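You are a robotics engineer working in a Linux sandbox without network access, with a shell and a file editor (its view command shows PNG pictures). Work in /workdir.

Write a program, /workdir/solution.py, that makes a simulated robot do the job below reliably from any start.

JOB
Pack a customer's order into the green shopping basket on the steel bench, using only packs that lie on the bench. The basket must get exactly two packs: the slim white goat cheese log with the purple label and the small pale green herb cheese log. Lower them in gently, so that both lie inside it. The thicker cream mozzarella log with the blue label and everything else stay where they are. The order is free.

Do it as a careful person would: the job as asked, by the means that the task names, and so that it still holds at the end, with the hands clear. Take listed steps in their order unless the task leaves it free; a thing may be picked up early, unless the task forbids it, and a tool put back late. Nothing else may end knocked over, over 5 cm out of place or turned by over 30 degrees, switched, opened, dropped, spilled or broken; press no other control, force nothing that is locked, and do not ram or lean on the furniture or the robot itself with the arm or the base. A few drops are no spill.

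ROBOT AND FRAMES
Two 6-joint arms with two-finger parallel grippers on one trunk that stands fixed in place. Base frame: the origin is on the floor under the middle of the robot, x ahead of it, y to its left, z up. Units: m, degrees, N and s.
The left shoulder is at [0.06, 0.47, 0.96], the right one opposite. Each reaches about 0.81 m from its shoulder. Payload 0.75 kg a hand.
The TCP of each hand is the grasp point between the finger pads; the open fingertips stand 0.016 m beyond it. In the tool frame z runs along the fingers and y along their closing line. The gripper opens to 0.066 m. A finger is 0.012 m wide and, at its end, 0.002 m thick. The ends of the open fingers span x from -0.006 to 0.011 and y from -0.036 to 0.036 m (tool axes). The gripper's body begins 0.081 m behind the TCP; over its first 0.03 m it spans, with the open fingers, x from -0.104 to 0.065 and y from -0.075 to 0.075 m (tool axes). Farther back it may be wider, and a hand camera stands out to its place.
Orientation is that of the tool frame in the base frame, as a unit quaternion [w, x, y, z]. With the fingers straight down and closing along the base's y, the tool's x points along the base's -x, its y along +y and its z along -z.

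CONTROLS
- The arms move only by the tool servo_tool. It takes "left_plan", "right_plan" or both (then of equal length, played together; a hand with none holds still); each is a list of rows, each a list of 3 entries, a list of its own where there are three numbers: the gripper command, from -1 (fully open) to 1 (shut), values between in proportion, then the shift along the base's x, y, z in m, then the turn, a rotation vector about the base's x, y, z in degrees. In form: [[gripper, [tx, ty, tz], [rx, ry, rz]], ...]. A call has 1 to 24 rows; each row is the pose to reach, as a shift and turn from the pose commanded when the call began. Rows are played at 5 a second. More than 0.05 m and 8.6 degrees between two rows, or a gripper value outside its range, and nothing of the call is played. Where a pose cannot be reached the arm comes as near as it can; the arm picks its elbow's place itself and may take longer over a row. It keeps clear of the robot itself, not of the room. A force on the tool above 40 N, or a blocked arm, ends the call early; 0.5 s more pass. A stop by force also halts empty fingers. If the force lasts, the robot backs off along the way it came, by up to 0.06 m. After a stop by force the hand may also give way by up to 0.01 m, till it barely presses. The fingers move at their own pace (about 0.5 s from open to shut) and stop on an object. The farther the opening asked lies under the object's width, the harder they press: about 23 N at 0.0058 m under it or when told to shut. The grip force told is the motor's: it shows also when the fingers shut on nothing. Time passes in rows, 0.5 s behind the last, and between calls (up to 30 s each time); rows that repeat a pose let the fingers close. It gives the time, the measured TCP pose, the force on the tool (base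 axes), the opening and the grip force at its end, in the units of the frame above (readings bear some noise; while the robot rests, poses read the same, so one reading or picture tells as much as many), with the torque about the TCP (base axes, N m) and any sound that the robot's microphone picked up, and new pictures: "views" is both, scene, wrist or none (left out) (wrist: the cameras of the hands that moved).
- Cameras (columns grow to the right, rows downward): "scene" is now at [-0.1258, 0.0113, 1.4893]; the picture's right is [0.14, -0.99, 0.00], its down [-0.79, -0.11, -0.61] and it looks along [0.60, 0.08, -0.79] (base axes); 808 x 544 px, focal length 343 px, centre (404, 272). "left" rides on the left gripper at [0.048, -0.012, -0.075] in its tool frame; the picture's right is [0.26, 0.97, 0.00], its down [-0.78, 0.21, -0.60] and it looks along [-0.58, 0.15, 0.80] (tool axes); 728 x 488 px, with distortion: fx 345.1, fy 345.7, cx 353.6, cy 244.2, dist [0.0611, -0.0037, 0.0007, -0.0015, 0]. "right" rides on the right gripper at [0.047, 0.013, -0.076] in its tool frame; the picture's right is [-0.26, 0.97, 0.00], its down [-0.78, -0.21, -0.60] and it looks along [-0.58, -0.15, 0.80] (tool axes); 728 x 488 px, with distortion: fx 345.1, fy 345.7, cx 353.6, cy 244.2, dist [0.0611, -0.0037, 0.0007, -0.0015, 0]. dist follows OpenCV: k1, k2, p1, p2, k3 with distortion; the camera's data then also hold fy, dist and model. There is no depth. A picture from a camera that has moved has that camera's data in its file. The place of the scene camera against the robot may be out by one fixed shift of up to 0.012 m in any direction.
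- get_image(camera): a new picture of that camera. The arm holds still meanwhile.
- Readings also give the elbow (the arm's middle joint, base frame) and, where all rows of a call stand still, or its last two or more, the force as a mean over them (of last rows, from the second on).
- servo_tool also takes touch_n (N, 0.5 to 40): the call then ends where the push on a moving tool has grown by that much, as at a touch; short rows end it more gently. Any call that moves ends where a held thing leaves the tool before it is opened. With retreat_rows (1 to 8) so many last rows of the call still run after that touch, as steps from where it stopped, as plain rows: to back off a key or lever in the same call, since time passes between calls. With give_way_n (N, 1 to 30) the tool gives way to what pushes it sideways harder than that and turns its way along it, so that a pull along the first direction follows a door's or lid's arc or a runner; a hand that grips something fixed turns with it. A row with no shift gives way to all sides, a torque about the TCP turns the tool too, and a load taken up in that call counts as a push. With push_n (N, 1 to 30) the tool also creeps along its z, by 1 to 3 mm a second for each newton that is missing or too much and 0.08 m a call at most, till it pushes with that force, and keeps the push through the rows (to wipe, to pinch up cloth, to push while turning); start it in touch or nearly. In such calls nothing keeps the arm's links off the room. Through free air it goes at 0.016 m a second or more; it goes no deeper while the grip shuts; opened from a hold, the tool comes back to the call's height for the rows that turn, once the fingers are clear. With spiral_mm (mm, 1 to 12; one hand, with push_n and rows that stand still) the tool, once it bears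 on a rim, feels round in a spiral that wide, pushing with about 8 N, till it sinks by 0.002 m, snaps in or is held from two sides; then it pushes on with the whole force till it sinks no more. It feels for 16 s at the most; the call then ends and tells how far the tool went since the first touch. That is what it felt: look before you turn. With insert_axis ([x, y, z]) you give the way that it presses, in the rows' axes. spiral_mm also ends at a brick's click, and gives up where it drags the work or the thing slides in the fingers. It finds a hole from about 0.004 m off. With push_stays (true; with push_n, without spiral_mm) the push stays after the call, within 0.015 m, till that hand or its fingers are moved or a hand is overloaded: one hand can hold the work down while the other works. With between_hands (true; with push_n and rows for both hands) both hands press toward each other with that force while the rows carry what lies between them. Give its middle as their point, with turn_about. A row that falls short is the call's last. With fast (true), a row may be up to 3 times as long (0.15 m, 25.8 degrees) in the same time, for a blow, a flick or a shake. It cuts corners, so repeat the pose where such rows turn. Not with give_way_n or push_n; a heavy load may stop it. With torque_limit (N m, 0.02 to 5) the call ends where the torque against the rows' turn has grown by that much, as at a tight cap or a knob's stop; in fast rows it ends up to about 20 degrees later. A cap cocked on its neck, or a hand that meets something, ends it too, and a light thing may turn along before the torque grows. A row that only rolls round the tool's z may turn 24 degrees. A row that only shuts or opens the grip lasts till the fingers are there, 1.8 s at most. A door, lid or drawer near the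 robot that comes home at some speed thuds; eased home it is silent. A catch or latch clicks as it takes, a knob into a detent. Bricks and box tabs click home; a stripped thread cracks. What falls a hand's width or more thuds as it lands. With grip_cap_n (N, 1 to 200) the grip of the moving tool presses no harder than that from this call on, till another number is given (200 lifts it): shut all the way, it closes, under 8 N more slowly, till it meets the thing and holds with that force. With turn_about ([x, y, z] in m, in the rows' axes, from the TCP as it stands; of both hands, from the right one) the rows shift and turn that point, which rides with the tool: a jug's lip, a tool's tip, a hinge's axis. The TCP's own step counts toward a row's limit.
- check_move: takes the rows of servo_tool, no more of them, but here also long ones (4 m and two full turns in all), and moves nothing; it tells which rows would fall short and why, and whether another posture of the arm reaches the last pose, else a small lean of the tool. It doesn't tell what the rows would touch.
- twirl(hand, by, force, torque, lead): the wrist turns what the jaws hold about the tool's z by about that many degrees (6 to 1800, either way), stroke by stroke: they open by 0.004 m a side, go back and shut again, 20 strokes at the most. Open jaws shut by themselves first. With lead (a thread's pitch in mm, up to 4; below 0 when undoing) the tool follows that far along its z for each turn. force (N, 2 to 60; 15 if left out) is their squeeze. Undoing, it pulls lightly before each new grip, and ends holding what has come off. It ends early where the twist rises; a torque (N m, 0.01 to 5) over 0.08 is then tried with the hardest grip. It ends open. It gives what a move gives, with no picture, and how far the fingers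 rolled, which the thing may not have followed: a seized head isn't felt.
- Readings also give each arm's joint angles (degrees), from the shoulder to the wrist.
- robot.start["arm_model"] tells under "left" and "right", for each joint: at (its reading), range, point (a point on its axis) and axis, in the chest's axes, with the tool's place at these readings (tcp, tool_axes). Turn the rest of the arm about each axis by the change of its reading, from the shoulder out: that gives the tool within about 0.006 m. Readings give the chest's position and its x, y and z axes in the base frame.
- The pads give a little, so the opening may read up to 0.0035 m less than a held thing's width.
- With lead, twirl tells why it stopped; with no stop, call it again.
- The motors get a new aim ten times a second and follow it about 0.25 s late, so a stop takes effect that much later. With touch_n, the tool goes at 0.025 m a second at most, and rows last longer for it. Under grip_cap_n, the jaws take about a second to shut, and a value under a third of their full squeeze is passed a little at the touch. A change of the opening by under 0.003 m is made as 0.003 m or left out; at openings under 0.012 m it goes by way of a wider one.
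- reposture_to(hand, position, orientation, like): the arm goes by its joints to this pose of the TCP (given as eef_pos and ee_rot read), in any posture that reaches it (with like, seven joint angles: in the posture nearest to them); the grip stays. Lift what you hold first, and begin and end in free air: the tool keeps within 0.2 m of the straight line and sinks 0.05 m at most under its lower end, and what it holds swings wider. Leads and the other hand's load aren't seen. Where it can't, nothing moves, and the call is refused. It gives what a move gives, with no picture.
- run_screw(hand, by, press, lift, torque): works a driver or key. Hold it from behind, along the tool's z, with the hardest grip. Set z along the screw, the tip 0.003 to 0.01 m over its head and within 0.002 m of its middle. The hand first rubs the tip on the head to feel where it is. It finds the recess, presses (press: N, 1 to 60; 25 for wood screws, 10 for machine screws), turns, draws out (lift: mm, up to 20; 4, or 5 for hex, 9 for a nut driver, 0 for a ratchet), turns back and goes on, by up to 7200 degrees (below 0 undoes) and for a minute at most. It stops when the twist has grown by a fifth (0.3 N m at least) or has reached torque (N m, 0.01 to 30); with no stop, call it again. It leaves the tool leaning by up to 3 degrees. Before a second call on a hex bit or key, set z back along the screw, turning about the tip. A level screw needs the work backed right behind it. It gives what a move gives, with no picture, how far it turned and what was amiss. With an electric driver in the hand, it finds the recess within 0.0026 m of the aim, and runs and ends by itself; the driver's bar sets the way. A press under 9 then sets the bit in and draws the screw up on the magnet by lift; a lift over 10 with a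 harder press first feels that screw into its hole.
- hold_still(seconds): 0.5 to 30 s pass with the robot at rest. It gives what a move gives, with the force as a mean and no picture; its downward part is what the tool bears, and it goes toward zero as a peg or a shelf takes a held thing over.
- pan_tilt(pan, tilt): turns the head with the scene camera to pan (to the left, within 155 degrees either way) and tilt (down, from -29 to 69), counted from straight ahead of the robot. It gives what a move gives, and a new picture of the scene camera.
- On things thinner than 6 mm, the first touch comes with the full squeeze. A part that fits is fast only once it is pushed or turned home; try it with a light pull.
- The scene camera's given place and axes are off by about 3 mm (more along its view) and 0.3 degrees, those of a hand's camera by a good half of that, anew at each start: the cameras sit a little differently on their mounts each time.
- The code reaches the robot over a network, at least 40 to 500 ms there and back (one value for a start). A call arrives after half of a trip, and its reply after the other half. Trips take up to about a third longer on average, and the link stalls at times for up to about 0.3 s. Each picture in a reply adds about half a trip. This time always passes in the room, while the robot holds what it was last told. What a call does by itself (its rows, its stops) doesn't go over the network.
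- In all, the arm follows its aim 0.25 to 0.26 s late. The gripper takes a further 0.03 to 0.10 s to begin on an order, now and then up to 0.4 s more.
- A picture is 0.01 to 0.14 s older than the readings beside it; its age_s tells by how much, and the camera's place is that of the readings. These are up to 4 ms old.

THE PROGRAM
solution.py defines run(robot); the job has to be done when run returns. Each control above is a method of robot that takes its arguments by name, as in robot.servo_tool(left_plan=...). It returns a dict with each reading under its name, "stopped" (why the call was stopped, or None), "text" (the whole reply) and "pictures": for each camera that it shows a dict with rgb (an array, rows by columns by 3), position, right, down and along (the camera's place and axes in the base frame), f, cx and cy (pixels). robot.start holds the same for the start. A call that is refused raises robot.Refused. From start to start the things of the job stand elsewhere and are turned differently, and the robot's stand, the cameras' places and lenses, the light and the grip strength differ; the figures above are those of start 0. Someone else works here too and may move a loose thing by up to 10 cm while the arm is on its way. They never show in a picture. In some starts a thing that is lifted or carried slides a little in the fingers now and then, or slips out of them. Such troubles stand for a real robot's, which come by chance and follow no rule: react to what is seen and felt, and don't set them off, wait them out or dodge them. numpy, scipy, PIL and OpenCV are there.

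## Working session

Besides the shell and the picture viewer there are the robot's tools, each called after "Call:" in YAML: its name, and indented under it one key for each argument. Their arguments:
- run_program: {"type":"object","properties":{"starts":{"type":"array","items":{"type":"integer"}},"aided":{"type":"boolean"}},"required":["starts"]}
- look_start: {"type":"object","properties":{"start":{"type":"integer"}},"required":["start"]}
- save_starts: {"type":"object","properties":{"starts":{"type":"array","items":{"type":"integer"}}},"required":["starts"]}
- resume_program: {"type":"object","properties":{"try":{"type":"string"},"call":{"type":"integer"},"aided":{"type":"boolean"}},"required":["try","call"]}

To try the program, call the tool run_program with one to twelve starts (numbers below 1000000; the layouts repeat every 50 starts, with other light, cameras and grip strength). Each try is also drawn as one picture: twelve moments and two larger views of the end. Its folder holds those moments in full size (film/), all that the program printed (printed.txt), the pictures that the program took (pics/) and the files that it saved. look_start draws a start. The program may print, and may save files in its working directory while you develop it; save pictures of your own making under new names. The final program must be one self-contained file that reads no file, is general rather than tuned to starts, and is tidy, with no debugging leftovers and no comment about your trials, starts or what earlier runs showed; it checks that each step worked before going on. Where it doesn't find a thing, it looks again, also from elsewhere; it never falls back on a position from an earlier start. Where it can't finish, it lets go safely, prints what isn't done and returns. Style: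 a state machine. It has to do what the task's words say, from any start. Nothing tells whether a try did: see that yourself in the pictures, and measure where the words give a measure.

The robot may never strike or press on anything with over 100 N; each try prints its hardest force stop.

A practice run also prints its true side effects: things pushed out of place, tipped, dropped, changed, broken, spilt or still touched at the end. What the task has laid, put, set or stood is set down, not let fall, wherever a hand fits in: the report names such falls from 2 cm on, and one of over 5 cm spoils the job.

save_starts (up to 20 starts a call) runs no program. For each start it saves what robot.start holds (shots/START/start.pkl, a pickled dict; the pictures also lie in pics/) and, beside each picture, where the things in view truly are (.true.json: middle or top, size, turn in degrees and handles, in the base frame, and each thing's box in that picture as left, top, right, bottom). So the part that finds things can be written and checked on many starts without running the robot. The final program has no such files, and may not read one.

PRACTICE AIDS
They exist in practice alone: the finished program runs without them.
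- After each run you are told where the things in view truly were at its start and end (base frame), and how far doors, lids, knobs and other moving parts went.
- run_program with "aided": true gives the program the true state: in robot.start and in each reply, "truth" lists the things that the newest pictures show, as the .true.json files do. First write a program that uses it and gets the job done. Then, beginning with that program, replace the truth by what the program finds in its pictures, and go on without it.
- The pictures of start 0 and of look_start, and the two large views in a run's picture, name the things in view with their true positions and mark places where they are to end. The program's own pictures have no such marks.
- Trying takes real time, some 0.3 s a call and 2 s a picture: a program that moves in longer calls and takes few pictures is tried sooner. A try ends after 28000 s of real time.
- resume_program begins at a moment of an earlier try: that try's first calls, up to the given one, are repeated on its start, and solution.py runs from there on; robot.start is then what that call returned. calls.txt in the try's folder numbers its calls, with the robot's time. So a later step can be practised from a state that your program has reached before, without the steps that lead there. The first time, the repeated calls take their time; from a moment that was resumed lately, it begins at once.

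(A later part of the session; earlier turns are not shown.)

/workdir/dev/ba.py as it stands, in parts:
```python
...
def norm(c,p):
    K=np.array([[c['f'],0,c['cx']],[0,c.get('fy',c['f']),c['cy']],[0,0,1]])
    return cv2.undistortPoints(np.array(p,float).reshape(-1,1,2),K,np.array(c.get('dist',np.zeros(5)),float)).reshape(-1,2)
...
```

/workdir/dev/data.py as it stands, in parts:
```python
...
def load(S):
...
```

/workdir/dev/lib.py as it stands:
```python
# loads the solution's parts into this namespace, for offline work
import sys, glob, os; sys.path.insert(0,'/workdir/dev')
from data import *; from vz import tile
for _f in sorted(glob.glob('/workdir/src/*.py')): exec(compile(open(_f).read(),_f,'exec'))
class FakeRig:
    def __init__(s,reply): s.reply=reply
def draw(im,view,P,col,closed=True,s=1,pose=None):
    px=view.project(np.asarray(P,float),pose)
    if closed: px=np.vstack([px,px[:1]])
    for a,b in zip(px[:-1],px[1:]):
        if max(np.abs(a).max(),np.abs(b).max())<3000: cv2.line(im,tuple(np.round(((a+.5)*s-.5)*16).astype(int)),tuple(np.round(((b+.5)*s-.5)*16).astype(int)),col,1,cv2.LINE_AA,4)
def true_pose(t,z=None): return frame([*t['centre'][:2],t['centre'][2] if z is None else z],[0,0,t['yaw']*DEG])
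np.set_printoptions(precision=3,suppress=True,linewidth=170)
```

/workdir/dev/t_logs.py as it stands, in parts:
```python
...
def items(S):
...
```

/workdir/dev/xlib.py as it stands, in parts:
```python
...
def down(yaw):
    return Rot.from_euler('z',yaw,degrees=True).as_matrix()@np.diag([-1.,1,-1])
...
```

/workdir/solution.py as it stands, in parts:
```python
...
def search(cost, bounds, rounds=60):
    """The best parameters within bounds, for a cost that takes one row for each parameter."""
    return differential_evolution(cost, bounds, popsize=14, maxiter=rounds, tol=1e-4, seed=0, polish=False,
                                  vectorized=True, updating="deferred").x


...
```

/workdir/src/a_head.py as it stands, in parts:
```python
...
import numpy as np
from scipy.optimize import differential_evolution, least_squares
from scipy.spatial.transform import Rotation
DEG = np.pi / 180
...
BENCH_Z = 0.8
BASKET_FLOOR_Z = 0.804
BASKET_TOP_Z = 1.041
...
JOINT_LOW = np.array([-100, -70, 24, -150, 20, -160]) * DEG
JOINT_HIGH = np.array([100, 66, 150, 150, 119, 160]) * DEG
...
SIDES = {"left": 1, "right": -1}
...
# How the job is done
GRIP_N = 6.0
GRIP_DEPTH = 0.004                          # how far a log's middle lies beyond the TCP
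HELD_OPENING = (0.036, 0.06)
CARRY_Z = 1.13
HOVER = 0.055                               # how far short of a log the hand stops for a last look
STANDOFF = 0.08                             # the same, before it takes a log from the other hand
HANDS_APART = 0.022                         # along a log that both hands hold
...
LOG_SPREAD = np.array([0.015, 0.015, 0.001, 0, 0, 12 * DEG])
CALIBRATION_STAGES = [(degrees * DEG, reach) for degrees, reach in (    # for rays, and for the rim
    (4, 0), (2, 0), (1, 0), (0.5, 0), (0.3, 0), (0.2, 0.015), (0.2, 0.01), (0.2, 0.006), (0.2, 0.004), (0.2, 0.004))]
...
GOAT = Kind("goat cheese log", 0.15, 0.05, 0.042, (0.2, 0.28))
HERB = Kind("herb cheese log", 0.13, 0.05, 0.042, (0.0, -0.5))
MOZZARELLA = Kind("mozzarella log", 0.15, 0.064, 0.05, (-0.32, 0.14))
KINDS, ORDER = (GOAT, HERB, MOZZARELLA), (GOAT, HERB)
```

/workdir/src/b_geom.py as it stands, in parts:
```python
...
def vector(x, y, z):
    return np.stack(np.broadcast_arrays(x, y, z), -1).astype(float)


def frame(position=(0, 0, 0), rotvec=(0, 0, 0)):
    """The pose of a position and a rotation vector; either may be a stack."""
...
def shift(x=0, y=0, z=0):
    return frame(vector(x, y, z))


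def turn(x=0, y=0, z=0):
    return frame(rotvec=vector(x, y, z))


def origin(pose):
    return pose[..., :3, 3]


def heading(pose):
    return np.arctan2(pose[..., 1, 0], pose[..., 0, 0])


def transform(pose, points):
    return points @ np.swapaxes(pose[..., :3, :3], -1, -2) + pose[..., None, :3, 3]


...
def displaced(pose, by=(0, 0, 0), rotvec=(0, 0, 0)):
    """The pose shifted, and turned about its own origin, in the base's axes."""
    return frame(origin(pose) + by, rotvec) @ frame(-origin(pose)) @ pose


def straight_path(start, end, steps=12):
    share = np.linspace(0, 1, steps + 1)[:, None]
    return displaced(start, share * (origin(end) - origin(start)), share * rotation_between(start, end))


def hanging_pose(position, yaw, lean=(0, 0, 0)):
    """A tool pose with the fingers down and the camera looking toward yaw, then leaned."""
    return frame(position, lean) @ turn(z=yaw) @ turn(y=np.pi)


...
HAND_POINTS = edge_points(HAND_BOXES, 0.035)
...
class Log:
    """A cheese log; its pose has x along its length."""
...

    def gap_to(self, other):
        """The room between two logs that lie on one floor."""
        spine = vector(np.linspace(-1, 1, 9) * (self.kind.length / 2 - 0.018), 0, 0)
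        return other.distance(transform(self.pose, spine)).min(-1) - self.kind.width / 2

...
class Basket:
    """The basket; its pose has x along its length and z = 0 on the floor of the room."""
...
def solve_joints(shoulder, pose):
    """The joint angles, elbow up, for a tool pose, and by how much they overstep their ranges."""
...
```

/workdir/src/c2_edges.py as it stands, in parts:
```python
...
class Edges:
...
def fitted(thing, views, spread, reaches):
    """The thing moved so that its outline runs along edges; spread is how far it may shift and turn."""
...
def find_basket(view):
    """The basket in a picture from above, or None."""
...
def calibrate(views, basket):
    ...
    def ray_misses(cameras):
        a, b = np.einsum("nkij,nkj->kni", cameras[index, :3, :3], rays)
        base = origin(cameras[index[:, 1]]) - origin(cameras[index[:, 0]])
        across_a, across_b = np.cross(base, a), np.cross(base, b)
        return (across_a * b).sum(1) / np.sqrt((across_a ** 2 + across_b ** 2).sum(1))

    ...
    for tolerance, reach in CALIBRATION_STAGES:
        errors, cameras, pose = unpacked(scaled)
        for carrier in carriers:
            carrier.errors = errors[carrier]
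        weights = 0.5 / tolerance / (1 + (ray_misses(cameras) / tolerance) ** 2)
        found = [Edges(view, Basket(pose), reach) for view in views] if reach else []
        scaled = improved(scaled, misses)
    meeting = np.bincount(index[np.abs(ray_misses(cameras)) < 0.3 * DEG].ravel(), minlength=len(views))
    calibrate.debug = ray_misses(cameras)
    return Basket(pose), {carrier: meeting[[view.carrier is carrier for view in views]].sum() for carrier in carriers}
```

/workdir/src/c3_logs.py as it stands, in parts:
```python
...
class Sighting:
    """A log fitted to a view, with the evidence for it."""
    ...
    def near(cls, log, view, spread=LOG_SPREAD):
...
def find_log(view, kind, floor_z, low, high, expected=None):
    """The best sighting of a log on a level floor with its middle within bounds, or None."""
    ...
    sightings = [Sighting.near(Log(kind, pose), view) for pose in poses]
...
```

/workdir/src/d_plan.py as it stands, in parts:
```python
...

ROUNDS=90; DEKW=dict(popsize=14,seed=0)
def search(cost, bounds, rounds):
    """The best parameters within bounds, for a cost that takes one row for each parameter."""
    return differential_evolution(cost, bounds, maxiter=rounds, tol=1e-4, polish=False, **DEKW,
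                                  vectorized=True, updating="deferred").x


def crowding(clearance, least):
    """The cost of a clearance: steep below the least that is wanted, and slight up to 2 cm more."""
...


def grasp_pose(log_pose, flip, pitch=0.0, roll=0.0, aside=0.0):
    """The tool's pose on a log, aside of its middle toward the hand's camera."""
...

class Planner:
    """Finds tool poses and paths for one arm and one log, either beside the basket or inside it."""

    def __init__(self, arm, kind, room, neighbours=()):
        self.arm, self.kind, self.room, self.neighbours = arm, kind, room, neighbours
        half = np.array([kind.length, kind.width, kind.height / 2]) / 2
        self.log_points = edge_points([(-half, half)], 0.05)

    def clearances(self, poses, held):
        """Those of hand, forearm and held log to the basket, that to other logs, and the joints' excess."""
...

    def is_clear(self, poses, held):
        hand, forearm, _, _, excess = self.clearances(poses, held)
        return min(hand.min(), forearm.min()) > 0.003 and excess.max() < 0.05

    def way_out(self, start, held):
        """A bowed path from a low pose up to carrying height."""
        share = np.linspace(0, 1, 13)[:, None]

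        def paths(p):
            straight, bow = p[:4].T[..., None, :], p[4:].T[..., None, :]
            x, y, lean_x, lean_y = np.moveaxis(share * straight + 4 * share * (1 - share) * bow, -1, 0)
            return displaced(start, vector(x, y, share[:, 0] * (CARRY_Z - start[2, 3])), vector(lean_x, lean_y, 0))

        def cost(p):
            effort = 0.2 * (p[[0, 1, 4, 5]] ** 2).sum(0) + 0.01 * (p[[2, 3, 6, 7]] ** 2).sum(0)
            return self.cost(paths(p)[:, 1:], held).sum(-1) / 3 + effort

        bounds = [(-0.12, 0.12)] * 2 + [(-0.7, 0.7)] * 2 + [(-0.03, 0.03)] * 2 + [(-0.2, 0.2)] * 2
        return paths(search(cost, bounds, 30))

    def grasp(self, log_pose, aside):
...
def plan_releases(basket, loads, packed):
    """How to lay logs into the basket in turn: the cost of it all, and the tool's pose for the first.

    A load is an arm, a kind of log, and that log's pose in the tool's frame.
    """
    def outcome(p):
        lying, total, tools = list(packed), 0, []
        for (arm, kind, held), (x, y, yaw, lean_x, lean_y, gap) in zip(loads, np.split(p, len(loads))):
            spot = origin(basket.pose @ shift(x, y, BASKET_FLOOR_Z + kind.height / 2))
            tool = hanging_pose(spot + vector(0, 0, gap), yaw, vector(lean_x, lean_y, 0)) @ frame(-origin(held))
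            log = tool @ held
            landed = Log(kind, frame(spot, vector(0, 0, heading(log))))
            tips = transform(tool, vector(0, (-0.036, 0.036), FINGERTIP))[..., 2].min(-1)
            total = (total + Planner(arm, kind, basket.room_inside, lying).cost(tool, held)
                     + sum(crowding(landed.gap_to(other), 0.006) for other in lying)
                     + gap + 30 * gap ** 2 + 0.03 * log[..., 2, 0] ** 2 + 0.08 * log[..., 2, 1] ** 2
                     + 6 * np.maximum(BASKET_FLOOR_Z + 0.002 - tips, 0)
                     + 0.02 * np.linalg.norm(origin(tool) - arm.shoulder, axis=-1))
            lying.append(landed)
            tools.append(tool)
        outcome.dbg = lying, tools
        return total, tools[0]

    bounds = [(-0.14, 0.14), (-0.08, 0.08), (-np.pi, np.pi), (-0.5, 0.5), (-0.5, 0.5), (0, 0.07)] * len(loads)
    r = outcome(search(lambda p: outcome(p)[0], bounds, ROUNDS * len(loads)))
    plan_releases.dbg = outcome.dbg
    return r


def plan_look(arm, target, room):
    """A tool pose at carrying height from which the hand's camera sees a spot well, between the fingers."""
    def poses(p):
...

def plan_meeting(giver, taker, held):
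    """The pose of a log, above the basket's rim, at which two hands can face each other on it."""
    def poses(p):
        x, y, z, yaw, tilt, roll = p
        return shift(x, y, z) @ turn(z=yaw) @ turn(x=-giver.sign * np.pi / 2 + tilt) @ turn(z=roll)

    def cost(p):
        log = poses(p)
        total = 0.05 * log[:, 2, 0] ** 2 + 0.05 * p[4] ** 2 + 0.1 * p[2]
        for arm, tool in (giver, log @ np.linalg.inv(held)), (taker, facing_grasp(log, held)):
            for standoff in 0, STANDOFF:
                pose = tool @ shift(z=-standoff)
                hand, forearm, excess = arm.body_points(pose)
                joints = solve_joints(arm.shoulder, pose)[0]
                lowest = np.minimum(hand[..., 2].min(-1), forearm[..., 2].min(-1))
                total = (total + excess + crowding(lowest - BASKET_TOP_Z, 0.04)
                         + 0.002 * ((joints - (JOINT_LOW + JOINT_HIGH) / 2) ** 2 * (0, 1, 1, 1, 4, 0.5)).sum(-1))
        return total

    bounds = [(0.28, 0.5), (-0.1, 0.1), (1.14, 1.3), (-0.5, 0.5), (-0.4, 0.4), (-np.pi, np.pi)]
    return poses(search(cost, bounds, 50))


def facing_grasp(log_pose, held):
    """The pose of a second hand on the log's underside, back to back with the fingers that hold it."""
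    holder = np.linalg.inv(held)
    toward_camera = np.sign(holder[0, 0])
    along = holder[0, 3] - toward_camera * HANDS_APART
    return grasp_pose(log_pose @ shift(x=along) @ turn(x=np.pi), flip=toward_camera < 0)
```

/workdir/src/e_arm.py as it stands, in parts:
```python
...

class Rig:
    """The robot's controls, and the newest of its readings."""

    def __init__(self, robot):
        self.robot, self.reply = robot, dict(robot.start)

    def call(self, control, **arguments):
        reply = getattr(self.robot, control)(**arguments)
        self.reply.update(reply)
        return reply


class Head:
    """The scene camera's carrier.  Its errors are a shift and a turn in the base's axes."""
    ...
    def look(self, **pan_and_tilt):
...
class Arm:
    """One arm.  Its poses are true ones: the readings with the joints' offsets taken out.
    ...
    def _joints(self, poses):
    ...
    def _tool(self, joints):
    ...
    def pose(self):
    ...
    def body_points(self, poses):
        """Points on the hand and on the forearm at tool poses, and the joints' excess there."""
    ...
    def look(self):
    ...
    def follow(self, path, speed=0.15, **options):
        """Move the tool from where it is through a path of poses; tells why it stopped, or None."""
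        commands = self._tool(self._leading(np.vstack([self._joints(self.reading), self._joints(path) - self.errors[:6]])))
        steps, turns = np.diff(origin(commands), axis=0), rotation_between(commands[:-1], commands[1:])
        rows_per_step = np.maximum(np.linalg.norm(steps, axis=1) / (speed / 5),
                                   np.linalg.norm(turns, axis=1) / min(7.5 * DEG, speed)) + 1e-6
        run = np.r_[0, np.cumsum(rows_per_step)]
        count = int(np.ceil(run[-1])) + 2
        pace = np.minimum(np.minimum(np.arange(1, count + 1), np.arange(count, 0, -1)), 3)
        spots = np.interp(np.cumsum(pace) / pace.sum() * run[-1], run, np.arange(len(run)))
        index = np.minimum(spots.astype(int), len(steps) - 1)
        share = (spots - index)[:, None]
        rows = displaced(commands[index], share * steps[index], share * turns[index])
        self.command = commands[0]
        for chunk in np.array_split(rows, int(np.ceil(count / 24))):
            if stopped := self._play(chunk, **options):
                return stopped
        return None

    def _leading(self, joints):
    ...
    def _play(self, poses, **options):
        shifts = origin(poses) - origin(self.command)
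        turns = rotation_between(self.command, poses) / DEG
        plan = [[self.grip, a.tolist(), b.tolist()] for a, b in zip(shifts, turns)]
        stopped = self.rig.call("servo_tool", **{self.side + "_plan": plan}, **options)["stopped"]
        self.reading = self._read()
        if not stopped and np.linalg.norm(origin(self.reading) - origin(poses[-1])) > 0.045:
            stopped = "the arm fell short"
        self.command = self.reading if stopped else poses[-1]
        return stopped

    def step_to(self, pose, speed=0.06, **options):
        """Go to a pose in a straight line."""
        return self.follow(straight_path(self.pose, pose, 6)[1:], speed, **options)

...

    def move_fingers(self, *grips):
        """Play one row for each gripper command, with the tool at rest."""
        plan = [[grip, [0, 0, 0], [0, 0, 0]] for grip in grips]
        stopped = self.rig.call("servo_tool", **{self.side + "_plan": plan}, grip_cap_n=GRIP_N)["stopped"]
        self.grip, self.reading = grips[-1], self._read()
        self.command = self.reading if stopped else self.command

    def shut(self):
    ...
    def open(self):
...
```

```bash
cd /workdir && python3 - <<'E'
s=open('src/d_plan.py').read()
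s=s.replace('''maxiter=rounds, tol=1e-4, polish=False, **DEKW,''','''popsize=14, maxiter=rounds, tol=1e-4, seed=0, polish=False,''')
s=s.replace('ROUNDS=90; DEKW=dict(popsize=14,seed=0)\n','')
s=s.replace('''        outcome.dbg = lying, tools\n''','')
s=s.replace('''    r = outcome(search(lambda p: outcome(p)[0], bounds, ROUNDS * len(loads)))
    plan_releases.dbg = outcome.dbg
    return r
''','''    return outcome(search(lambda p: outcome(p)[0], bounds, 100 * len(loads)))
''')
s=s.replace('''    def way_out(self, start, held):
        """A bowed path from a low pose up to carrying height."""
''','''    def way_out(self, start, held):
        """A bowed path from a low pose up to carrying height, or None if there is no room for one."""
''')
s=s.replace('''        return paths(search(cost, bounds, 30))
''','''        path = paths(search(cost, bounds, 30))
        hand, forearm, _, _, excess = self.clearances(path, held)
        return path if min(hand.min(), forearm.min()) > 0.003 and excess.max() < 0.05 else None
''')
a=s.index('    def is_clear'); b=s.index('    def way_out')
s=s[:a]+s[b:]
open('src/d_plan.py','w').write(s)

s=open('src/c2_edges.py').read()
s=s.replace("    calibrate.debug = ray_misses(cameras)\n","")
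open('src/c2_edges.py','w').write(s)

s=open('src/e_arm.py').read()
s=s.replace('''class Rig:''','''class Setback(Exception):
    """A step didn't work."""


class Stopped(Setback):
    """A move ended early."""


class Rig:''')
s=s.replace('''"""Move the tool from where it is through a path of poses; tells why it stopped, or None."""''','''"""Move the tool from where it is through a path of poses."""''')
s=s.replace('''            if stopped := self._play(chunk, **options):
                return stopped
        return None
''','''            self._play(chunk, **options)
''')
s=s.replace('''        self.command = self.reading if stopped else poses[-1]
        return stopped
''','''        self.command = self.reading if stopped else poses[-1]
        if stopped:
            raise Stopped(f"the {self.side} arm stopped: {stopped}")
''')
a=s.index('    def step_to'); b=s.index('    def move_fingers')
s=s[:a]+'''    def distance_to(self, pose):
        return np.linalg.norm(origin(self.pose) - origin(pose))

    def step_to(self, pose, speed=0.06, **options):
        """Go to a pose in a straight line."""
        self.follow(straight_path(self.pose, pose, 6)[1:], speed, **options)

    def swing_to(self, pose, speed=0.2):
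        """Go to a pose by the joints, through free air, without sagging on the way."""
        path = self._tool(np.linspace(self._joints(self.pose), self._joints(pose), 17))
        lowest = transform(path, HAND_POINTS)[..., 2].min(-1)
        sag = np.maximum(np.linspace(lowest[0], lowest[-1], 17) - lowest, 0)
        self.follow(displaced(path, vector(0, 0, sag))[1:], speed)

    def settle_at(self, pose):
        """Take up what the tool still lacks of a pose close by."""
        for _ in range(3):
            if self.distance_to(pose) > 0.002:
                self.step_to(pose, 0.04)

    def feel_to(self, pose):
        """Creep to a pose, but no farther than a touch.  Friction can feel like one, so it tries again."""
        for _ in range(3):
            lacking = self.distance_to(pose)
            try:
                self.step_to(pose, 0.02, touch_n=TOUCH_N)
                return
            except Stopped:
                if self.distance_to(pose) < 0.005 or self.distance_to(pose) > lacking - 0.002:
                    return

    def park(self):
        self.swing_to(hanging_pose(np.multiply(PARK, (1, self.sign, 1)), 0))

    def look_around(self):
        """Views from the stations on this arm's side."""
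        views = []
        for *position, yaw, lean_x, lean_y in STATIONS * (1, self.sign, 1, self.sign * DEG, self.sign * DEG, DEG):
            self.swing_to(hanging_pose(position, yaw, (lean_x, lean_y, 0)))
            views.append(self.look())
        self.park()
        return views

'''+s[b:]
open('src/e_arm.py','w').write(s)

s=open('src/a_head.py').read()
s=s.replace(", least_squares","")
s=s.replace('''GRIP_N = 6.0
''','''GRIP_N = 6.0
TOUCH_N = 5.0
MOST_SETBACKS = 8                           # for each log
''')
s=s.replace('''HOVER = 0.055''','''PARK = (0.22, 0.55, 1.16)                   # for the left arm; the right one mirrors it
STATIONS = np.array([                       # likewise: x, y, z, then yaw and leans in degrees
    (0.3, 0.47, 1.16, 0, 0, 0), (0.22, 0.38, 1.13, 0, 0, 0), (0.25, 0.52, 1, -10, 0, 0),
    (0.42, 0.55, 1.08, -25, 0, 0), (0.42, 0.42, 1.16, -65, -10, 0), (0.26, 0.3, 1.2, -45, -15, -15),
    (0.33, 0.16, 1.2, -35, -15, -15), (0.24, 0.36, 1.16, -15, 10, -10)])
HEAD_ANGLES = ((0, 47), (0, 40), (15, 52), (-15, 52))
BENCH_LOW, BENCH_HIGH = np.array([0.24, -0.85]), np.array([0.75, 0.85])     # the part within reach
LOOKOUTS = [(x, sign * y) for x, y in ((0.4, 0.36), (0.33, 0.22), (0.42, 0.58), (0.56, 0.36), (0.3, 0.04))
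            for sign in (-1, 1)]
HOVER = 0.055''')
s=s.replace("KINDS, ORDER = (GOAT, HERB, MOZZARELLA), (GOAT, HERB)","KINDS, ORDER = (GOAT, HERB, MOZZARELLA), (HERB, GOAT)")
s=s.replace('''CALIBRATION_STAGES''','''HELD_SPREAD = np.array([0.012, 0.001, 0.006, 2 * DEG, 12 * DEG, 2 * DEG])
HANDOVER_COST = 0.022                       # as much as a gap of 15 mm under a log that is let go
CALIBRATION_STAGES''',1)
open('src/a_head.py','w').write(s)
E
cat > src/f_job.py <<'E'


# ------------------------------------------------------------------------------------------ job

class State(Enum):
    SURVEY = auto()
    CALIBRATE = auto()
    SEARCH = auto()
    CHOOSE = auto()
    APPROACH = auto()
    GRASP = auto()
    LIFT = auto()
    HAND_OVER = auto()
    LOWER = auto()
    RELEASE = auto()
    INSPECT = auto()
    RECOVER = auto()
    FINISH = auto()
    DONE = auto()


class Job:
    """The state machine: each state is the method of its name, and gives the next state."""

    def __init__(self, robot):
        self.rig = Rig(robot)
        self.head = Head(self.rig)
        self.arms = self.left, self.right = [Arm(self.rig, side) for side in SIDES]
        self.basket = None
        self.on_bench, self.packed, self.last_spots = {}, {}, {}    # by kind of log
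        self.setbacks = dict.fromkeys(ORDER, 0)
        self.kind = ORDER[0]                # the log that is being packed
        self.placers = {}                   # the arm that is to lower each log
        self.arm = self.left                # the arm that is at work
        self.held = None                    # the log's pose in its tool's frame
        self.way = []                       # its path, from the lowest pose up to carrying height

    def step(self, state):
        try:
            return getattr(self, state.name.lower())()
        except (Setback, self.rig.robot.Refused) as setback:
            print(f"{state.name.lower()}: {setback}")
            self.setbacks[self.kind] += 1
            return State.RECOVER

    @property
    def wanted(self):
        return [kind for kind in ORDER if kind not in self.packed and self.setbacks[kind] < MOST_SETBACKS]

    def arm_beside(self, spot):
        return self.left if spot[1] > origin(self.basket.pose)[1] else self.right

    def other(self, arm):
        return self.right if arm is self.left else self.left

    def rise(self):
        """Take the hand back up the way it came down."""
        above = [pose for pose in self.way if pose[2, 3] > self.arm.pose[2, 3] + 0.01]
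        if above:
            self.arm.follow(np.array(above), 0.1)
        self.way = []

    def look_for_basket(self):
        for pan, tilt in HEAD_ANGLES:
            view = self.head.look(pan=pan, tilt=tilt)
            if basket := find_basket(view):
                return basket, view
        raise Setback("the basket isn't to be seen")

    def survey(self):
        for arm in self.arms:
            arm.park()
        self.basket, self.overview = self.look_for_basket()
        return State.CALIBRATE

    def calibrate(self):
        views = [self.overview] + self.right.look_around() + self.left.look_around()
        self.basket, meeting = calibrate(views, self.basket)
        return State.SEARCH

    def search(self):
        spots = [self.last_spots[kind] for kind in self.wanted if kind in self.last_spots] + 2 * LOOKOUTS
        for spot in spots:
            if all(kind in self.on_bench for kind in self.wanted):
                break
            arm = self.arm_beside(spot)
            arm.swing_to(plan_look(arm, vector(*spot, BENCH_Z), self.basket.room_outside))
            view = arm.look()
            low, high = np.maximum(np.subtract(spot, 0.22), BENCH_LOW), np.minimum(np.add(spot, 0.22), BENCH_HIGH)
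            for kind in KINDS:
                sighting = find_log(view, kind, BENCH_Z, low, high)
                if sighting and (sighting.labelled or self.setbacks.get(kind)) and kind not in self.packed:
                    self.on_bench[kind] = sighting.log
            arm.park()
        return State.CHOOSE

    def choose(self):
        kinds = [kind for kind in self.wanted if kind in self.on_bench]
        if not kinds:
            return State.FINISH
        pickers = [self.arm_beside(origin(self.on_bench[kind].pose)) for kind in kinds]
        least, placers = np.inf, pickers
        for arms in [pickers] + [[arm] * len(kinds) for arm in self.arms if [arm] * len(kinds) != pickers]:
            handovers = HANDOVER_COST * sum(arm is not picker for arm, picker in zip(arms, pickers))
            if handovers + 0.01 * len(kinds) < least:
                loads = [(arm, kind, PLAIN_HOLD) for arm, kind in zip(arms, kinds)]
                cost = handovers + plan_releases(self.basket, loads, self.packed.values())[0]
                if cost < least:
                    least, placers = cost, arms
        self.kind, self.arm, self.placers = kinds[0], pickers[0], dict(zip(kinds, placers))
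        return State.APPROACH

    def approach(self):
        log = self.on_bench.pop(self.kind)
        self.last_spots[self.kind] = spot = origin(log.pose)[:2]
        planner = Planner(self.arm, self.kind, self.basket.room_outside, list(self.on_bench.values()))
        grasp = planner.grasp(log.pose, 0 if self.placers[self.kind] is self.arm else HANDS_APART / 2)
        self.held = np.linalg.inv(grasp)
        way = planner.way_out(log.pose @ grasp @ shift(z=-HOVER), self.held)
        if way is None:
            raise Setback("there is no room for the hand")
        self.arm.swing_to(way[-1])
        self.way = way
        self.arm.follow(way[:3:-1], 0.1)
        sighting = find_log(self.arm.look(), self.kind, BENCH_Z, spot - 0.06, spot + 0.06, log.pose)
        if not sighting or not sighting.log.lies_like(log):
            raise Setback("the log isn't where it was")
        self.arm.follow(way[3::-1], 0.1)
        sighting = Sighting.near(sighting.log.turned_like(log), self.arm.look())
        if sighting.rating < 0 or not sighting.log.lies_like(log):
            raise Setback("the log isn't under the hand")
        self.target = sighting.log.pose @ grasp
        return State.GRASP

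    def grasp(self):
        self.arm.step_to(self.target @ shift(z=-0.04))
        self.arm.settle_at(self.target @ shift(z=-0.04))
        self.arm.feel_to(self.target)
        if self.arm.distance_to(self.target) > 0.008:
            raise Setback("the fingers met something above the log")
        self.arm.shut()
        if not self.arm.holds:
            raise Setback("the fingers missed the log")
        return State.LIFT

    def check_hold(self):
        view = self.arm.look()
        if not self.arm.holds:
            raise Setback("the log is no longer in the hand")
        self.head.look()
        log = fitted(Log(self.kind, self.arm.pose @ self.held), [view], HELD_SPREAD, (0.012, 0.008, 0.006, 0.004))
        self.measured = np.linalg.inv(self.arm.pose) @ log.pose

    def lift(self):
        self.check_hold()
        self.arm.step_to(self.way[0], 0.05)
        self.check_hold()
        self.rise()
        self.check_hold()
        return State.LOWER if self.placers[self.kind] is self.arm else State.HAND_OVER

    def hand_over(self):
        giver, taker = self.arm, self.other(self.arm)
        meeting = plan_meeting(giver, taker, self.held)
        offered = meeting @ np.linalg.inv(self.held)
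        taker.swing_to(facing_grasp(meeting, self.held) @ shift(z=-STANDOFF))
        giver.swing_to(offered @ shift(z=-STANDOFF))
        giver.step_to(offered)
        self.check_hold()
        log = Log(self.kind, giver.pose @ self.held)
        for standoff in STANDOFF, 0.045:
            taker.step_to(facing_grasp(log.pose, self.held) @ shift(z=-standoff))
            log = fitted(log, [taker.look()], MEETING_SPREAD, (0.016, 0.012, 0.008, 0.006, 0.004))
        target = facing_grasp(log.pose, self.held)
        taker.settle_at(target @ shift(z=-0.045))
        taker.feel_to(target)
        taker.look()
        if taker.distance_to(target) > 0.008:
            taker.step_to(target @ shift(z=-STANDOFF))
            raise Setback("the second hand met something")
        taker.shut()
        if not taker.holds:
            taker.open()
            taker.step_to(target @ shift(z=-STANDOFF))
            raise Setback("the second hand missed the log")
        giver.open()
        self.arm, self.held = taker, np.linalg.inv(taker.pose) @ log.pose
        giver.step_to(giver.pose @ shift(z=-STANDOFF))
        giver.park()
        self.check_hold()
        return State.LOWER

    def lower(self):
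        loads = [(self.arm, self.kind, self.held)]
        loads += [(arm, kind, PLAIN_HOLD) for kind, arm in self.placers.items() if kind != self.kind]
        _, self.target = plan_releases(self.basket, loads, self.packed.values())
        above = displaced(self.target, (0, 0, 0.03))
        way = Planner(self.arm, self.kind, self.basket.room_inside, list(self.packed.values())).way_out(above, self.held)
        if way is None:
            raise Setback("there is no room in the basket")
        self.arm.swing_to(way[-1])
        self.check_hold()
        self.way = way
        self.arm.follow(way[::-1], 0.1)
        self.check_hold()
        self.arm.feel_to(self.target)
        return State.RELEASE

    def release(self):
        self.check_hold()
        self.laid = Log(self.kind, self.arm.pose @ self.held)
        self.arm.open()
        self.rise()
        return State.INSPECT

    def inspect(self):
        spot = origin(self.laid.pose)
        self.arm.swing_to(plan_look(self.arm, spot, self.basket.room_inside))
        view = self.arm.look()
        expected = frame((*spot[:2], BASKET_FLOOR_Z + self.kind.height / 2), (0, 0, heading(self.laid.pose)))
        sighting = find_log(view, self.kind, BASKET_FLOOR_Z, spot[:2] - 0.06, spot[:2] + 0.06, expected)
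        print("inspect", sighting and (round(sighting.rating, 2), sighting.labelled))
        self.packed[self.kind] = sighting.log if sighting else Log(self.kind, expected)
        self.arm.park()
        return State.SEARCH

    def recover(self):
        if self.arm.holds:
            return State.FINISH
        self.arm.open()
        self.rise()
        for arm in self.arms:
            arm.park()
        return State.SEARCH

    def finish(self):
        self.head.look()
        for kind in ORDER:
            if kind not in self.packed:
                print(f"Not done: the {kind.name} isn't in the basket.")
        return State.DONE


def run(robot):
    job, state = Job(robot), State.SURVEY
    while state is not State.DONE:
        state = job.step(state)
E
python3 - <<'E'
s=open('/workdir/src/b_geom.py').read()
s=s.replace('''    def gap_to(self''','''    def turned_like(self, other):
        """The same log, with its x axis the way round that is nearer to the other's."""
        return replace(self, pose=self.pose @ turn(z=np.pi * (self.pose[:3, 0] @ other.pose[:3, 0] < 0)))

    def lies_like(self, other):
        apart = np.linalg.norm(origin(self.pose) - origin(other.pose))
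        return apart < 0.02 and abs(self.pose[:3, 0] @ other.pose[:3, 0]) > np.cos(12 * DEG)

    def gap_to(self''')
open('/workdir/src/b_geom.py','w').write(s)
s=open('/workdir/src/d_plan.py').read()
s=s.replace('''class Planner:''','''PLAIN_HOLD = np.linalg.inv(grasp_pose(np.eye(4), 0))


class Planner:''')
open('/workdir/src/d_plan.py','w').write(s)
s=open('/workdir/src/a_head.py').read()
s=s.replace('''HANDOVER_COST''','''MEETING_SPREAD = np.array([0.01, 0.01, 0.006, 3 * DEG, 5 * DEG, 5 * DEG])
HANDOVER_COST''',1)
open('/workdir/src/a_head.py','w').write(s)
E
cat > dev/rec.py <<'E'


# ---- development recorder (not part of the solution)
import pickle as _pickle, time as _time, traceback as _tb
class Recorder:
    def __init__(self, robot):
        self._r = robot; self.start = robot.start; self.Refused = robot.Refused; self.log = [('start', {}, self._slim(robot.start))]; self.job = None
    def _slim(self, d):
        d = dict(d); d['pictures'] = {c: dict(p, rgb=cv2.imencode('.png', p['rgb'], [cv2.IMWRITE_PNG_COMPRESSION, 1])[1]) for c, p in d.get('pictures', {}).items()}
        return d
    def snap(self):
        j = self.job
        if j is None: return {}
        P = lambda d: {k.name: v.pose for k, v in d.items()}
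        return dict(state=self.state.name, errors=[c.errors for c in (j.head, *j.arms)], basket=j.basket and j.basket.pose, kind=j.kind.name, arm=j.arm.side, held=j.held,
                    on_bench=P(j.on_bench), packed=P(j.packed), way=j.way, target=getattr(j, 'target', None), measured=getattr(j, 'measured', None),
                    openings={a.side: a.opening for a in j.arms})
    def __getattr__(self, name):
        def f(**kw):
            s = self.snap(); d = getattr(self._r, name)(**kw); self.log.append((name, dict(kw, _job=s), self._slim(d)))
            if d.get('stopped') and 'touch_n' in kw: print('   [%d] touch: %s' % (len(self.log) - 1, d['stopped'][:60]))
            return d
        return f
    def save(self): _pickle.dump(self.log, open('log.pkl', 'wb'))
def run(robot):
    rec = Recorder(robot); job = rec.job = Job(rec); state = State.SURVEY; trail = []
    try:
        while state is not State.DONE:
            rec.state = state; trail.append('%s%d' % (state.name[:4].lower(), len(rec.log)))
            state = job.step(state)
    except Exception: print(_tb.format_exc()[-900:])
    finally:
        print(' '.join(trail), 't=%.0f' % job.rig.reply['time']); rec.save()
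E
cat > build.sh <<'E'
#!/bin/sh
cd /workdir; cat src/*.py > solution.py; [ "$1" = dev ] && cat dev/rec.py >> solution.py; python3 -m py_compile solution.py && wc -l solution.py
E
chmod +x build.sh; ./build.sh dev; rm dev/c1.py
cat > /tmp/t1.py <<'E'
exec(open('/workdir/dev/lib.py').read())
import time
st=pickle.load(open(f'/workdir/shots/0/start.pkl','rb')); rig=FakeRig(st); L,R=[Arm(rig,s) for s in SIDES]
T={t['name']:t for t in json.load(open(f'/workdir/shots/0/pics/000_scene.true.json'))['things']}; b=Basket(true_pose(T['shopping basket'],0))
for flip in 0,1:
  for pitch in 0,.4:
    held=np.linalg.inv(grasp_pose(np.eye(4),flip,pitch,0,.011)); t=time.time(); m=plan_meeting(L,R,held); g=m@np.linalg.inv(held); k=facing_grasp(m,held)
    print(flip,pitch,'held',origin(held),'meet',origin(m),'x',m[:3,0],'z',m[:3,2],'\n   jg',solve_joints(L.shoulder,g)[0]/DEG,'jt',solve_joints(R.shoulder,k)[0]/DEG,'log in taker',origin(np.linalg.inv(k)@m),'taker in giver',origin(np.linalg.inv(g)@k),(np.linalg.inv(g)@k)[:3,0],'%.1f'%(time.time()-t))
for spot in LOOKOUTS:
    a=L if spot[1]>0 else R; p=plan_look(a,vector(*spot,.8),b.room_outside); print(spot,origin(p),p[:3,2],solve_joints(a.shoulder,p)[0]/DEG)
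E
python3 /tmp/t1.py
```

```text
1288 solution.py
0 0 held [-0.011  0.     0.004] meet [0.281 0.092 1.223] x [ 0.874 -0.485 -0.03 ] z [ 0.465  0.853 -0.237] 
   jg [ -33.075    3.226  102.503 -104.391   89.483   14.552] jt [ 70.455   9.225  76.174 -26.001  20.378 -61.489] log in taker [-0.011  0.     0.004] taker in giver [-0.022  0.     0.008] [-1.  0. -0.] 0.2
0 0.4 held [-0.01  0.   -0.  ] meet [ 0.28  -0.071  1.181] x [-0.872 -0.479  0.096] z [-0.479  0.877  0.024] 
   jg [-80.172  11.641  87.947  95.665  41.819 -15.165] jt [34.984  4.828 99.98  92.941 84.216 -9.506] log in taker [-0.013  0.     0.004] taker in giver [-0.023  0.    -0.001] [-0.921  0.    -0.389] 0.2
1 0 held [-0.011 -0.     0.004] meet [0.435 0.061 1.178] x [0.992 0.086 0.088] z [-0.084  0.996 -0.024] 
   jg [ -29.063   13.704   88.452  -99.641   57.339 -159.56 ] jt [40.626 30.257 61.084 89.259 54.173 -5.684] log in taker [-0.011  0.     0.004] taker in giver [-0.022 -0.     0.008] [-1.  0. -0.] 0.2
1 0.4 held [-0.01 -0.   -0.  ] meet [ 0.28  -0.067  1.178] x [ 0.875  0.479 -0.073] z [-0.479  0.878  0.016] 
   jg [-80.067  11.078  89.79   98.499  42.071 -17.035] jt [ 35.459   5.289  99.584  92.639  83.613 -10.912] log in taker [-0.013  0.     0.004] taker in giver [-0.023  0.    -0.001] [-0.921  0.    -0.389] 0.2
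(0.4, -0.36) [ 0.395 -0.357  1.13 ] [-0.229  0.012 -0.973] [ 16.166   9.13   65.84    4.866 117.474   6.448]
(0.4, 0.36) [0.398 0.359 1.13 ] [-0.236 -0.015 -0.972] [-15.673   9.921  64.791  -5.102 118.132  -5.724]
(0.33, -0.22) [ 0.328 -0.226  1.13 ] [-0.222 -0.056 -0.974] [ 39.327  10.785  63.546   6.312 117.517   8.778]
(0.33, 0.22) [0.33  0.228 1.13 ] [-0.209  0.097 -0.973] [-39.915  11.592  62.333  -3.913 118.882   3.082]
(0.42, -0.58) [ 0.411 -0.576  1.13 ] [-0.188  0.08  -0.979] [-17.341  11.851  61.82    1.314 118.057  -6.381]
(0.42, 0.58) [0.411 0.572 1.13 ] [-0.161 -0.118 -0.98 ] [ 18.19   10.817  63.25   -3.986 116.856  -5.417]
(0.56, -0.36) [ 0.524 -0.373  1.13 ] [-0.037  0.222 -0.974] [  6.419  32.732  28.414  14.857 118.739  52.418]
(0.56, 0.36) [0.533 0.374 1.131] [-0.006 -0.247 -0.969] [ -5.638  33.717  26.578 -16.151 117.649 -62.961]
(0.3, -0.04) [ 0.273 -0.051  1.13 ] [-0.135  0.082 -0.987] [ 59.243  30.359  32.115  10.227 117.073  60.196]
(0.3, 0.04) [0.277 0.061 1.13 ] [-0.17  -0.07  -0.983] [-57.579  29.555  33.719 -11.834 118.067 -51.397]
```

```bash
cd /workdir && wc -l src/* && python3 - <<'E'
s=open('src/d_plan.py').read()
a=s.index('def plan_meeting'); b=s.index('def facing_grasp')
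s=s[:a]+'''def plan_meeting(giver, taker, held):
    """The pose of a log, above the basket's rim, at which two hands can face each other on it."""
    def poses(p):
        x, y, z, yaw, tilt, roll = p
        return shift(x, y, z) @ turn(z=yaw) @ turn(x=-giver.sign * np.pi / 2 + tilt) @ turn(z=roll)

    def cost(p):
        log = poses(p)
        total = 0.01 * log[:, 2, 0] ** 2 + 0.05 * p[3] ** 2 + 0.05 * p[4] ** 2 + 0.1 * p[2]
        for arm, tool in (giver, log @ np.linalg.inv(held)), (taker, facing_grasp(log, held)):
            for standoff in 0, STANDOFF:
                pose = tool @ shift(z=-standoff)
                hand, forearm, excess = arm.body_points(pose)
                joints = solve_joints(arm.shoulder, pose)[0]
                off_middle = (2 * joints - JOINT_LOW - JOINT_HIGH) / (JOINT_HIGH - JOINT_LOW)
                lowest = np.minimum(hand[..., 2].min(-1), forearm[..., 2].min(-1))
                total = total + excess + crowding(lowest - BASKET_TOP_Z, 0.04) + 0.02 * (off_middle ** 6).sum(-1)
        return total

    bounds = [(0.36, 0.5), (-0.06, 0.06), (1.14, 1.3), (-0.25, 0.25), (-0.25, 0.25), (-4, 4)]
    return poses(search(cost, bounds, 80))


'''+s[b:]
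open('src/d_plan.py','w').write(s)
E
python3 /tmp/t1.py | head -8
```

```text
   95 src/a_head.py
  221 src/b_geom.py
  117 src/c1_camera.py
  167 src/c2_edges.py
   61 src/c3_logs.py
  149 src/d_plan.py
  198 src/e_arm.py
  247 src/f_job.py
 1255 total
0 0 held [-0.011  0.     0.004] meet [ 0.421 -0.06   1.189] x [ 0.517 -0.035  0.855] z [0.06  0.998 0.005] 
   jg [-41.596  27.616  65.686 -92.264  51.896  62.79 ] jt [ 30.218  10.588  88.238  96.136  56.845 110.472] log in taker [-0.011 -0.     0.004] taker in giver [-0.022  0.     0.008] [-1.  0. -0.] 0.2
0 0.4 held [-0.01  0.   -0.  ] meet [ 0.476 -0.024  1.186] x [-0.546  0.012  0.837] z [-0.009  1.    -0.02 ] 
   jg [-39.025  26.548  56.215 -55.35   44.808  94.11 ] jt [30.59  24.185 67.494 89.68  59.902 55.596] log in taker [-0.013  0.     0.004] taker in giver [-0.023  0.    -0.001] [-0.921  0.    -0.389] 0.2
1 0 held [-0.011 -0.     0.004] meet [ 0.423 -0.06   1.19 ] x [-0.516  0.032 -0.856] z [0.054 0.999 0.005] 
   jg [-41.474  27.766  65.368 -92.111  51.684  62.624] jt [ 30.005  11.184  87.378  95.884  57.352 110.771] log in taker [-0.011 -0.     0.004] taker in giver [-0.022  0.     0.008] [-1.  0.  0.] 0.2
1 0.4 held [-0.01 -0.   -0.  ] meet [ 0.476 -0.023  1.186] x [ 0.544 -0.012 -0.839] z [-0.009  1.    -0.02 ] 
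   jg [-38.908  26.684  55.982 -55.392  44.984  93.928] jt [30.569 24.435 67.033 89.493 59.949 56.058] log in taker [-0.013  0.     0.004] taker in giver [-0.023  0.    -0.001] [-0.921  0.    -0.389] 0.2
```

```bash
cd /workdir && python3 - <<'E'
s=open('src/d_plan.py').read()
a=s.index('def facing_grasp')
s=s[:a]+'''def facing_grasp(log_pose, held):
    """The pose of a second hand on a log, from the far side and back to back with the fingers that hold it."""
    middle, axis = origin(held), held[:3, 0]
    between = middle - axis * (middle[0] + HANDS_APART / 2) / axis[0]
    return log_pose @ np.linalg.inv(held) @ frame(between, (0, np.pi, 0)) @ shift(HANDS_APART / 2, 0, -GRIP_DEPTH)
'''
open('src/d_plan.py','w').write(s)
E
python3 /tmp/t1.py | head -8; ./build.sh dev
```

```text
0 0 held [-0.011  0.     0.004] meet [ 0.421 -0.06   1.189] x [ 0.517 -0.035  0.855] z [0.06  0.998 0.005] 
   jg [-41.596  27.616  65.686 -92.264  51.896  62.79 ] jt [ 30.218  10.588  88.238  96.136  56.845 110.472] log in taker [-0.011  0.     0.004] taker in giver [-0.022  0.     0.008] [-1.  0. -0.] 0.3
0 0.4 held [-0.01  0.   -0.  ] meet [0.44  0.051 1.229] x [ 0.779  0.001 -0.627] z [-0.031  0.999 -0.038] 
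   jg [ -28.471   26.546   67.783 -107.315   79.889  -28.333] jt [ 44.645  23.943  52.751  44.777  40.95  -99.646] log in taker [-0.012  0.     0.004] taker in giver [-0.022  0.     0.003] [-1. -0. -0.] 0.2
1 0 held [-0.011 -0.     0.004] meet [ 0.423 -0.06   1.19 ] x [-0.516  0.032 -0.856] z [0.054 0.999 0.005] 
   jg [-41.474  27.766  65.368 -92.111  51.684  62.624] jt [ 30.005  11.184  87.378  95.884  57.352 110.771] log in taker [-0.011  0.     0.004] taker in giver [-0.022  0.     0.008] [-1. -0. -0.] 0.2
1 0.4 held [-0.01 -0.   -0.  ] meet [ 0.442 -0.044  1.229] x [ 0.769 -0.005 -0.639] z [0.031 0.999 0.03 ] 
   jg [-44.18   23.862  52.935 -45.756  41.248  99.624] jt [ 28.627  27.01   66.807 107.108  79.341  29.745] log in taker [-0.012  0.     0.004] taker in giver [-0.022  0.     0.003] [-1. -0. -0.] 0.2
1287 solution.py
```

Call:
run_program:
  starts: [1]
  aided: true

```text
start 1: the program ran to its end; ended at 600 s after 295 calls; force stops 0; side effects: herb log pack was let fall 2 cm into its place; picture: runs/009_start1/film.png
truly, at the start (base frame, m): goat log pack middle [0.378, 0.313, 0.821], turned 63.0 degrees; shopping basket middle [0.42, -0.02, 0.915], turned -90.0 degrees; herb log pack middle [0.339, -0.388, 0.821], turned -159.0 degrees; shopping basket right handle middle [0.421, -0.182, 1.034], turned to 90.0 degrees (shut 90.0, open -12.0); mozzarella log pack middle [0.39, -0.49, 0.825], turned 0.0 degrees; shopping basket left handle middle [0.421, 0.142, 1.034], turned to 90.0 degrees (shut 90.0, open -12.0); tub lid middle [0.57, -0.43, 0.851], turned -90.0 degrees; tub lid middle [0.58, -0.56, 0.86], turned -80.0 degrees; tub lid middle [0.575, -0.3, 0.885], turned -90.0 degrees; herb feta tub middle [0.57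, -0.43, 0.826], turned -90.0 degrees; grated parmesan tub middle [0.58, -0.56, 0.831], turned -80.0 degrees; spare price tag middle [0.56, 0.52, 0.801], turned -90.0 degrees; expired brined feta tub middle [0.575, -0.3, 0.843], turned -90.0 degrees
truly, at the end (base frame, m): goat log pack middle [0.378, 0.313, 0.821], turned 63.0 degrees; shopping basket middle [0.42, -0.02, 0.915], turned -90.0 degrees; herb log pack middle [0.416, -0.093, 0.825], turned -137.0 degrees; mozzarella log pack middle [0.39, -0.49, 0.825], turned 0.0 degrees; shopping basket right handle middle [0.421, -0.182, 1.034], turned to 90.0 degrees (shut 90.0, open -12.0)
truly, parts that move: shopping basket right handle turns from 90 (shut) to -12 (open) degrees: 90 at the start, 90 to 90 on the way, 90 at the end; shopping basket left handle turns from 90 (shut) to -12 (open) degrees: 90 at the start, 90 to 90 on the way, 90 at the end; deli scale tare button slides from 0 (shut) to 2 (open) mm: -0 at the start, -0 to -0 on the way, -0 at the end; sealer switch turns from -22 (shut) to 22 (open) degrees: -22 at the start, -22 to -22 on the way, -22 at the end; print button slides from 0 (shut) to 3 (open) mm: -0 at the start, -0 to -0 on the way, -0 at the end
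force on the tool changed
grasp: the fingers met something above the log
   [117] touch: stopped in row 5 (right hand): the force on the tool changed
   [118] touch: stopped in row 3 (right hand): the force on the tool changed
grasp: the fingers met something above the log
   [148] touch: stopped in row 4 (right hand): the force on the tool changed
   [149] touch: stopped in row 3 (right hand): the force on the tool changed
inspect (np.float64(0.12), np.True_)
   [166] touch: stopped in row 6 (left hand): the force on the tool changed 
   [167] touch: stopped in row 4 (left hand): the force on the tool changed 
   [168] touch: stopped in row 4 (left hand): the force on the tool changed 
grasp: the fingers met something above the log
   [185] touch: stopped in row 6 (left hand): the force on the tool changed 
   [186] touch: stopped in row 2 (left hand): the force on the tool changed 
grasp: the fingers met something above the log
   [203] touch: stopped in row 6 (left hand): the force on the tool changed 
   [204] touch: stopped in row 3 (left hand): the force on the tool changed 
grasp: the fingers met something above the log
   [221] touch: stopped in row 6 (left hand): the force on the tool changed 
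   [222] touch: stopped in row 2 (left hand): the force on the tool changed 
grasp: the fingers met something above the log
   [239] touch: stopped in row 5 (left hand): the force on the tool changed 
grasp: the fingers met something above the log
   [256] touch: stopped in row 4 (left hand): the force on the tool changed 
grasp: the fingers met something above the log
   [273] touch: stopped in row 4 (left hand): the force on the tool changed 
grasp: the fingers met something above the log
   [290] touch: stopped in row 5 (left hand): the force on the tool changed 
grasp: the fingers met something above the log
Not done: the goat cheese log isn't in the basket.
surv1 cali4 sear38 choo44 appr44 gras49 reco54 sear58 choo61 appr61 gras66 reco70 sear74 choo77 appr77 gras82 reco86 sear90 choo93 appr93 gras98 reco101 sear105 choo108 appr108 gras113 reco119 sear123 choo126 appr126 gras131 lift134 lowe142 rele150 insp154 sear157 choo157 appr157 gras162 reco169 sear173 choo176 appr176 gras181 reco187 sear191 choo194 appr194 gras199 reco205 sear209 choo212 appr212 gras217 reco223 sear227 choo230 appr230 gras235 reco240 sear244 choo247 appr247 gras252 reco257 sear261 choo264 appr264 gras269 reco274 sear278 choo281 appr281 gras286 reco291 sear295 choo295 fini295 t=600
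```

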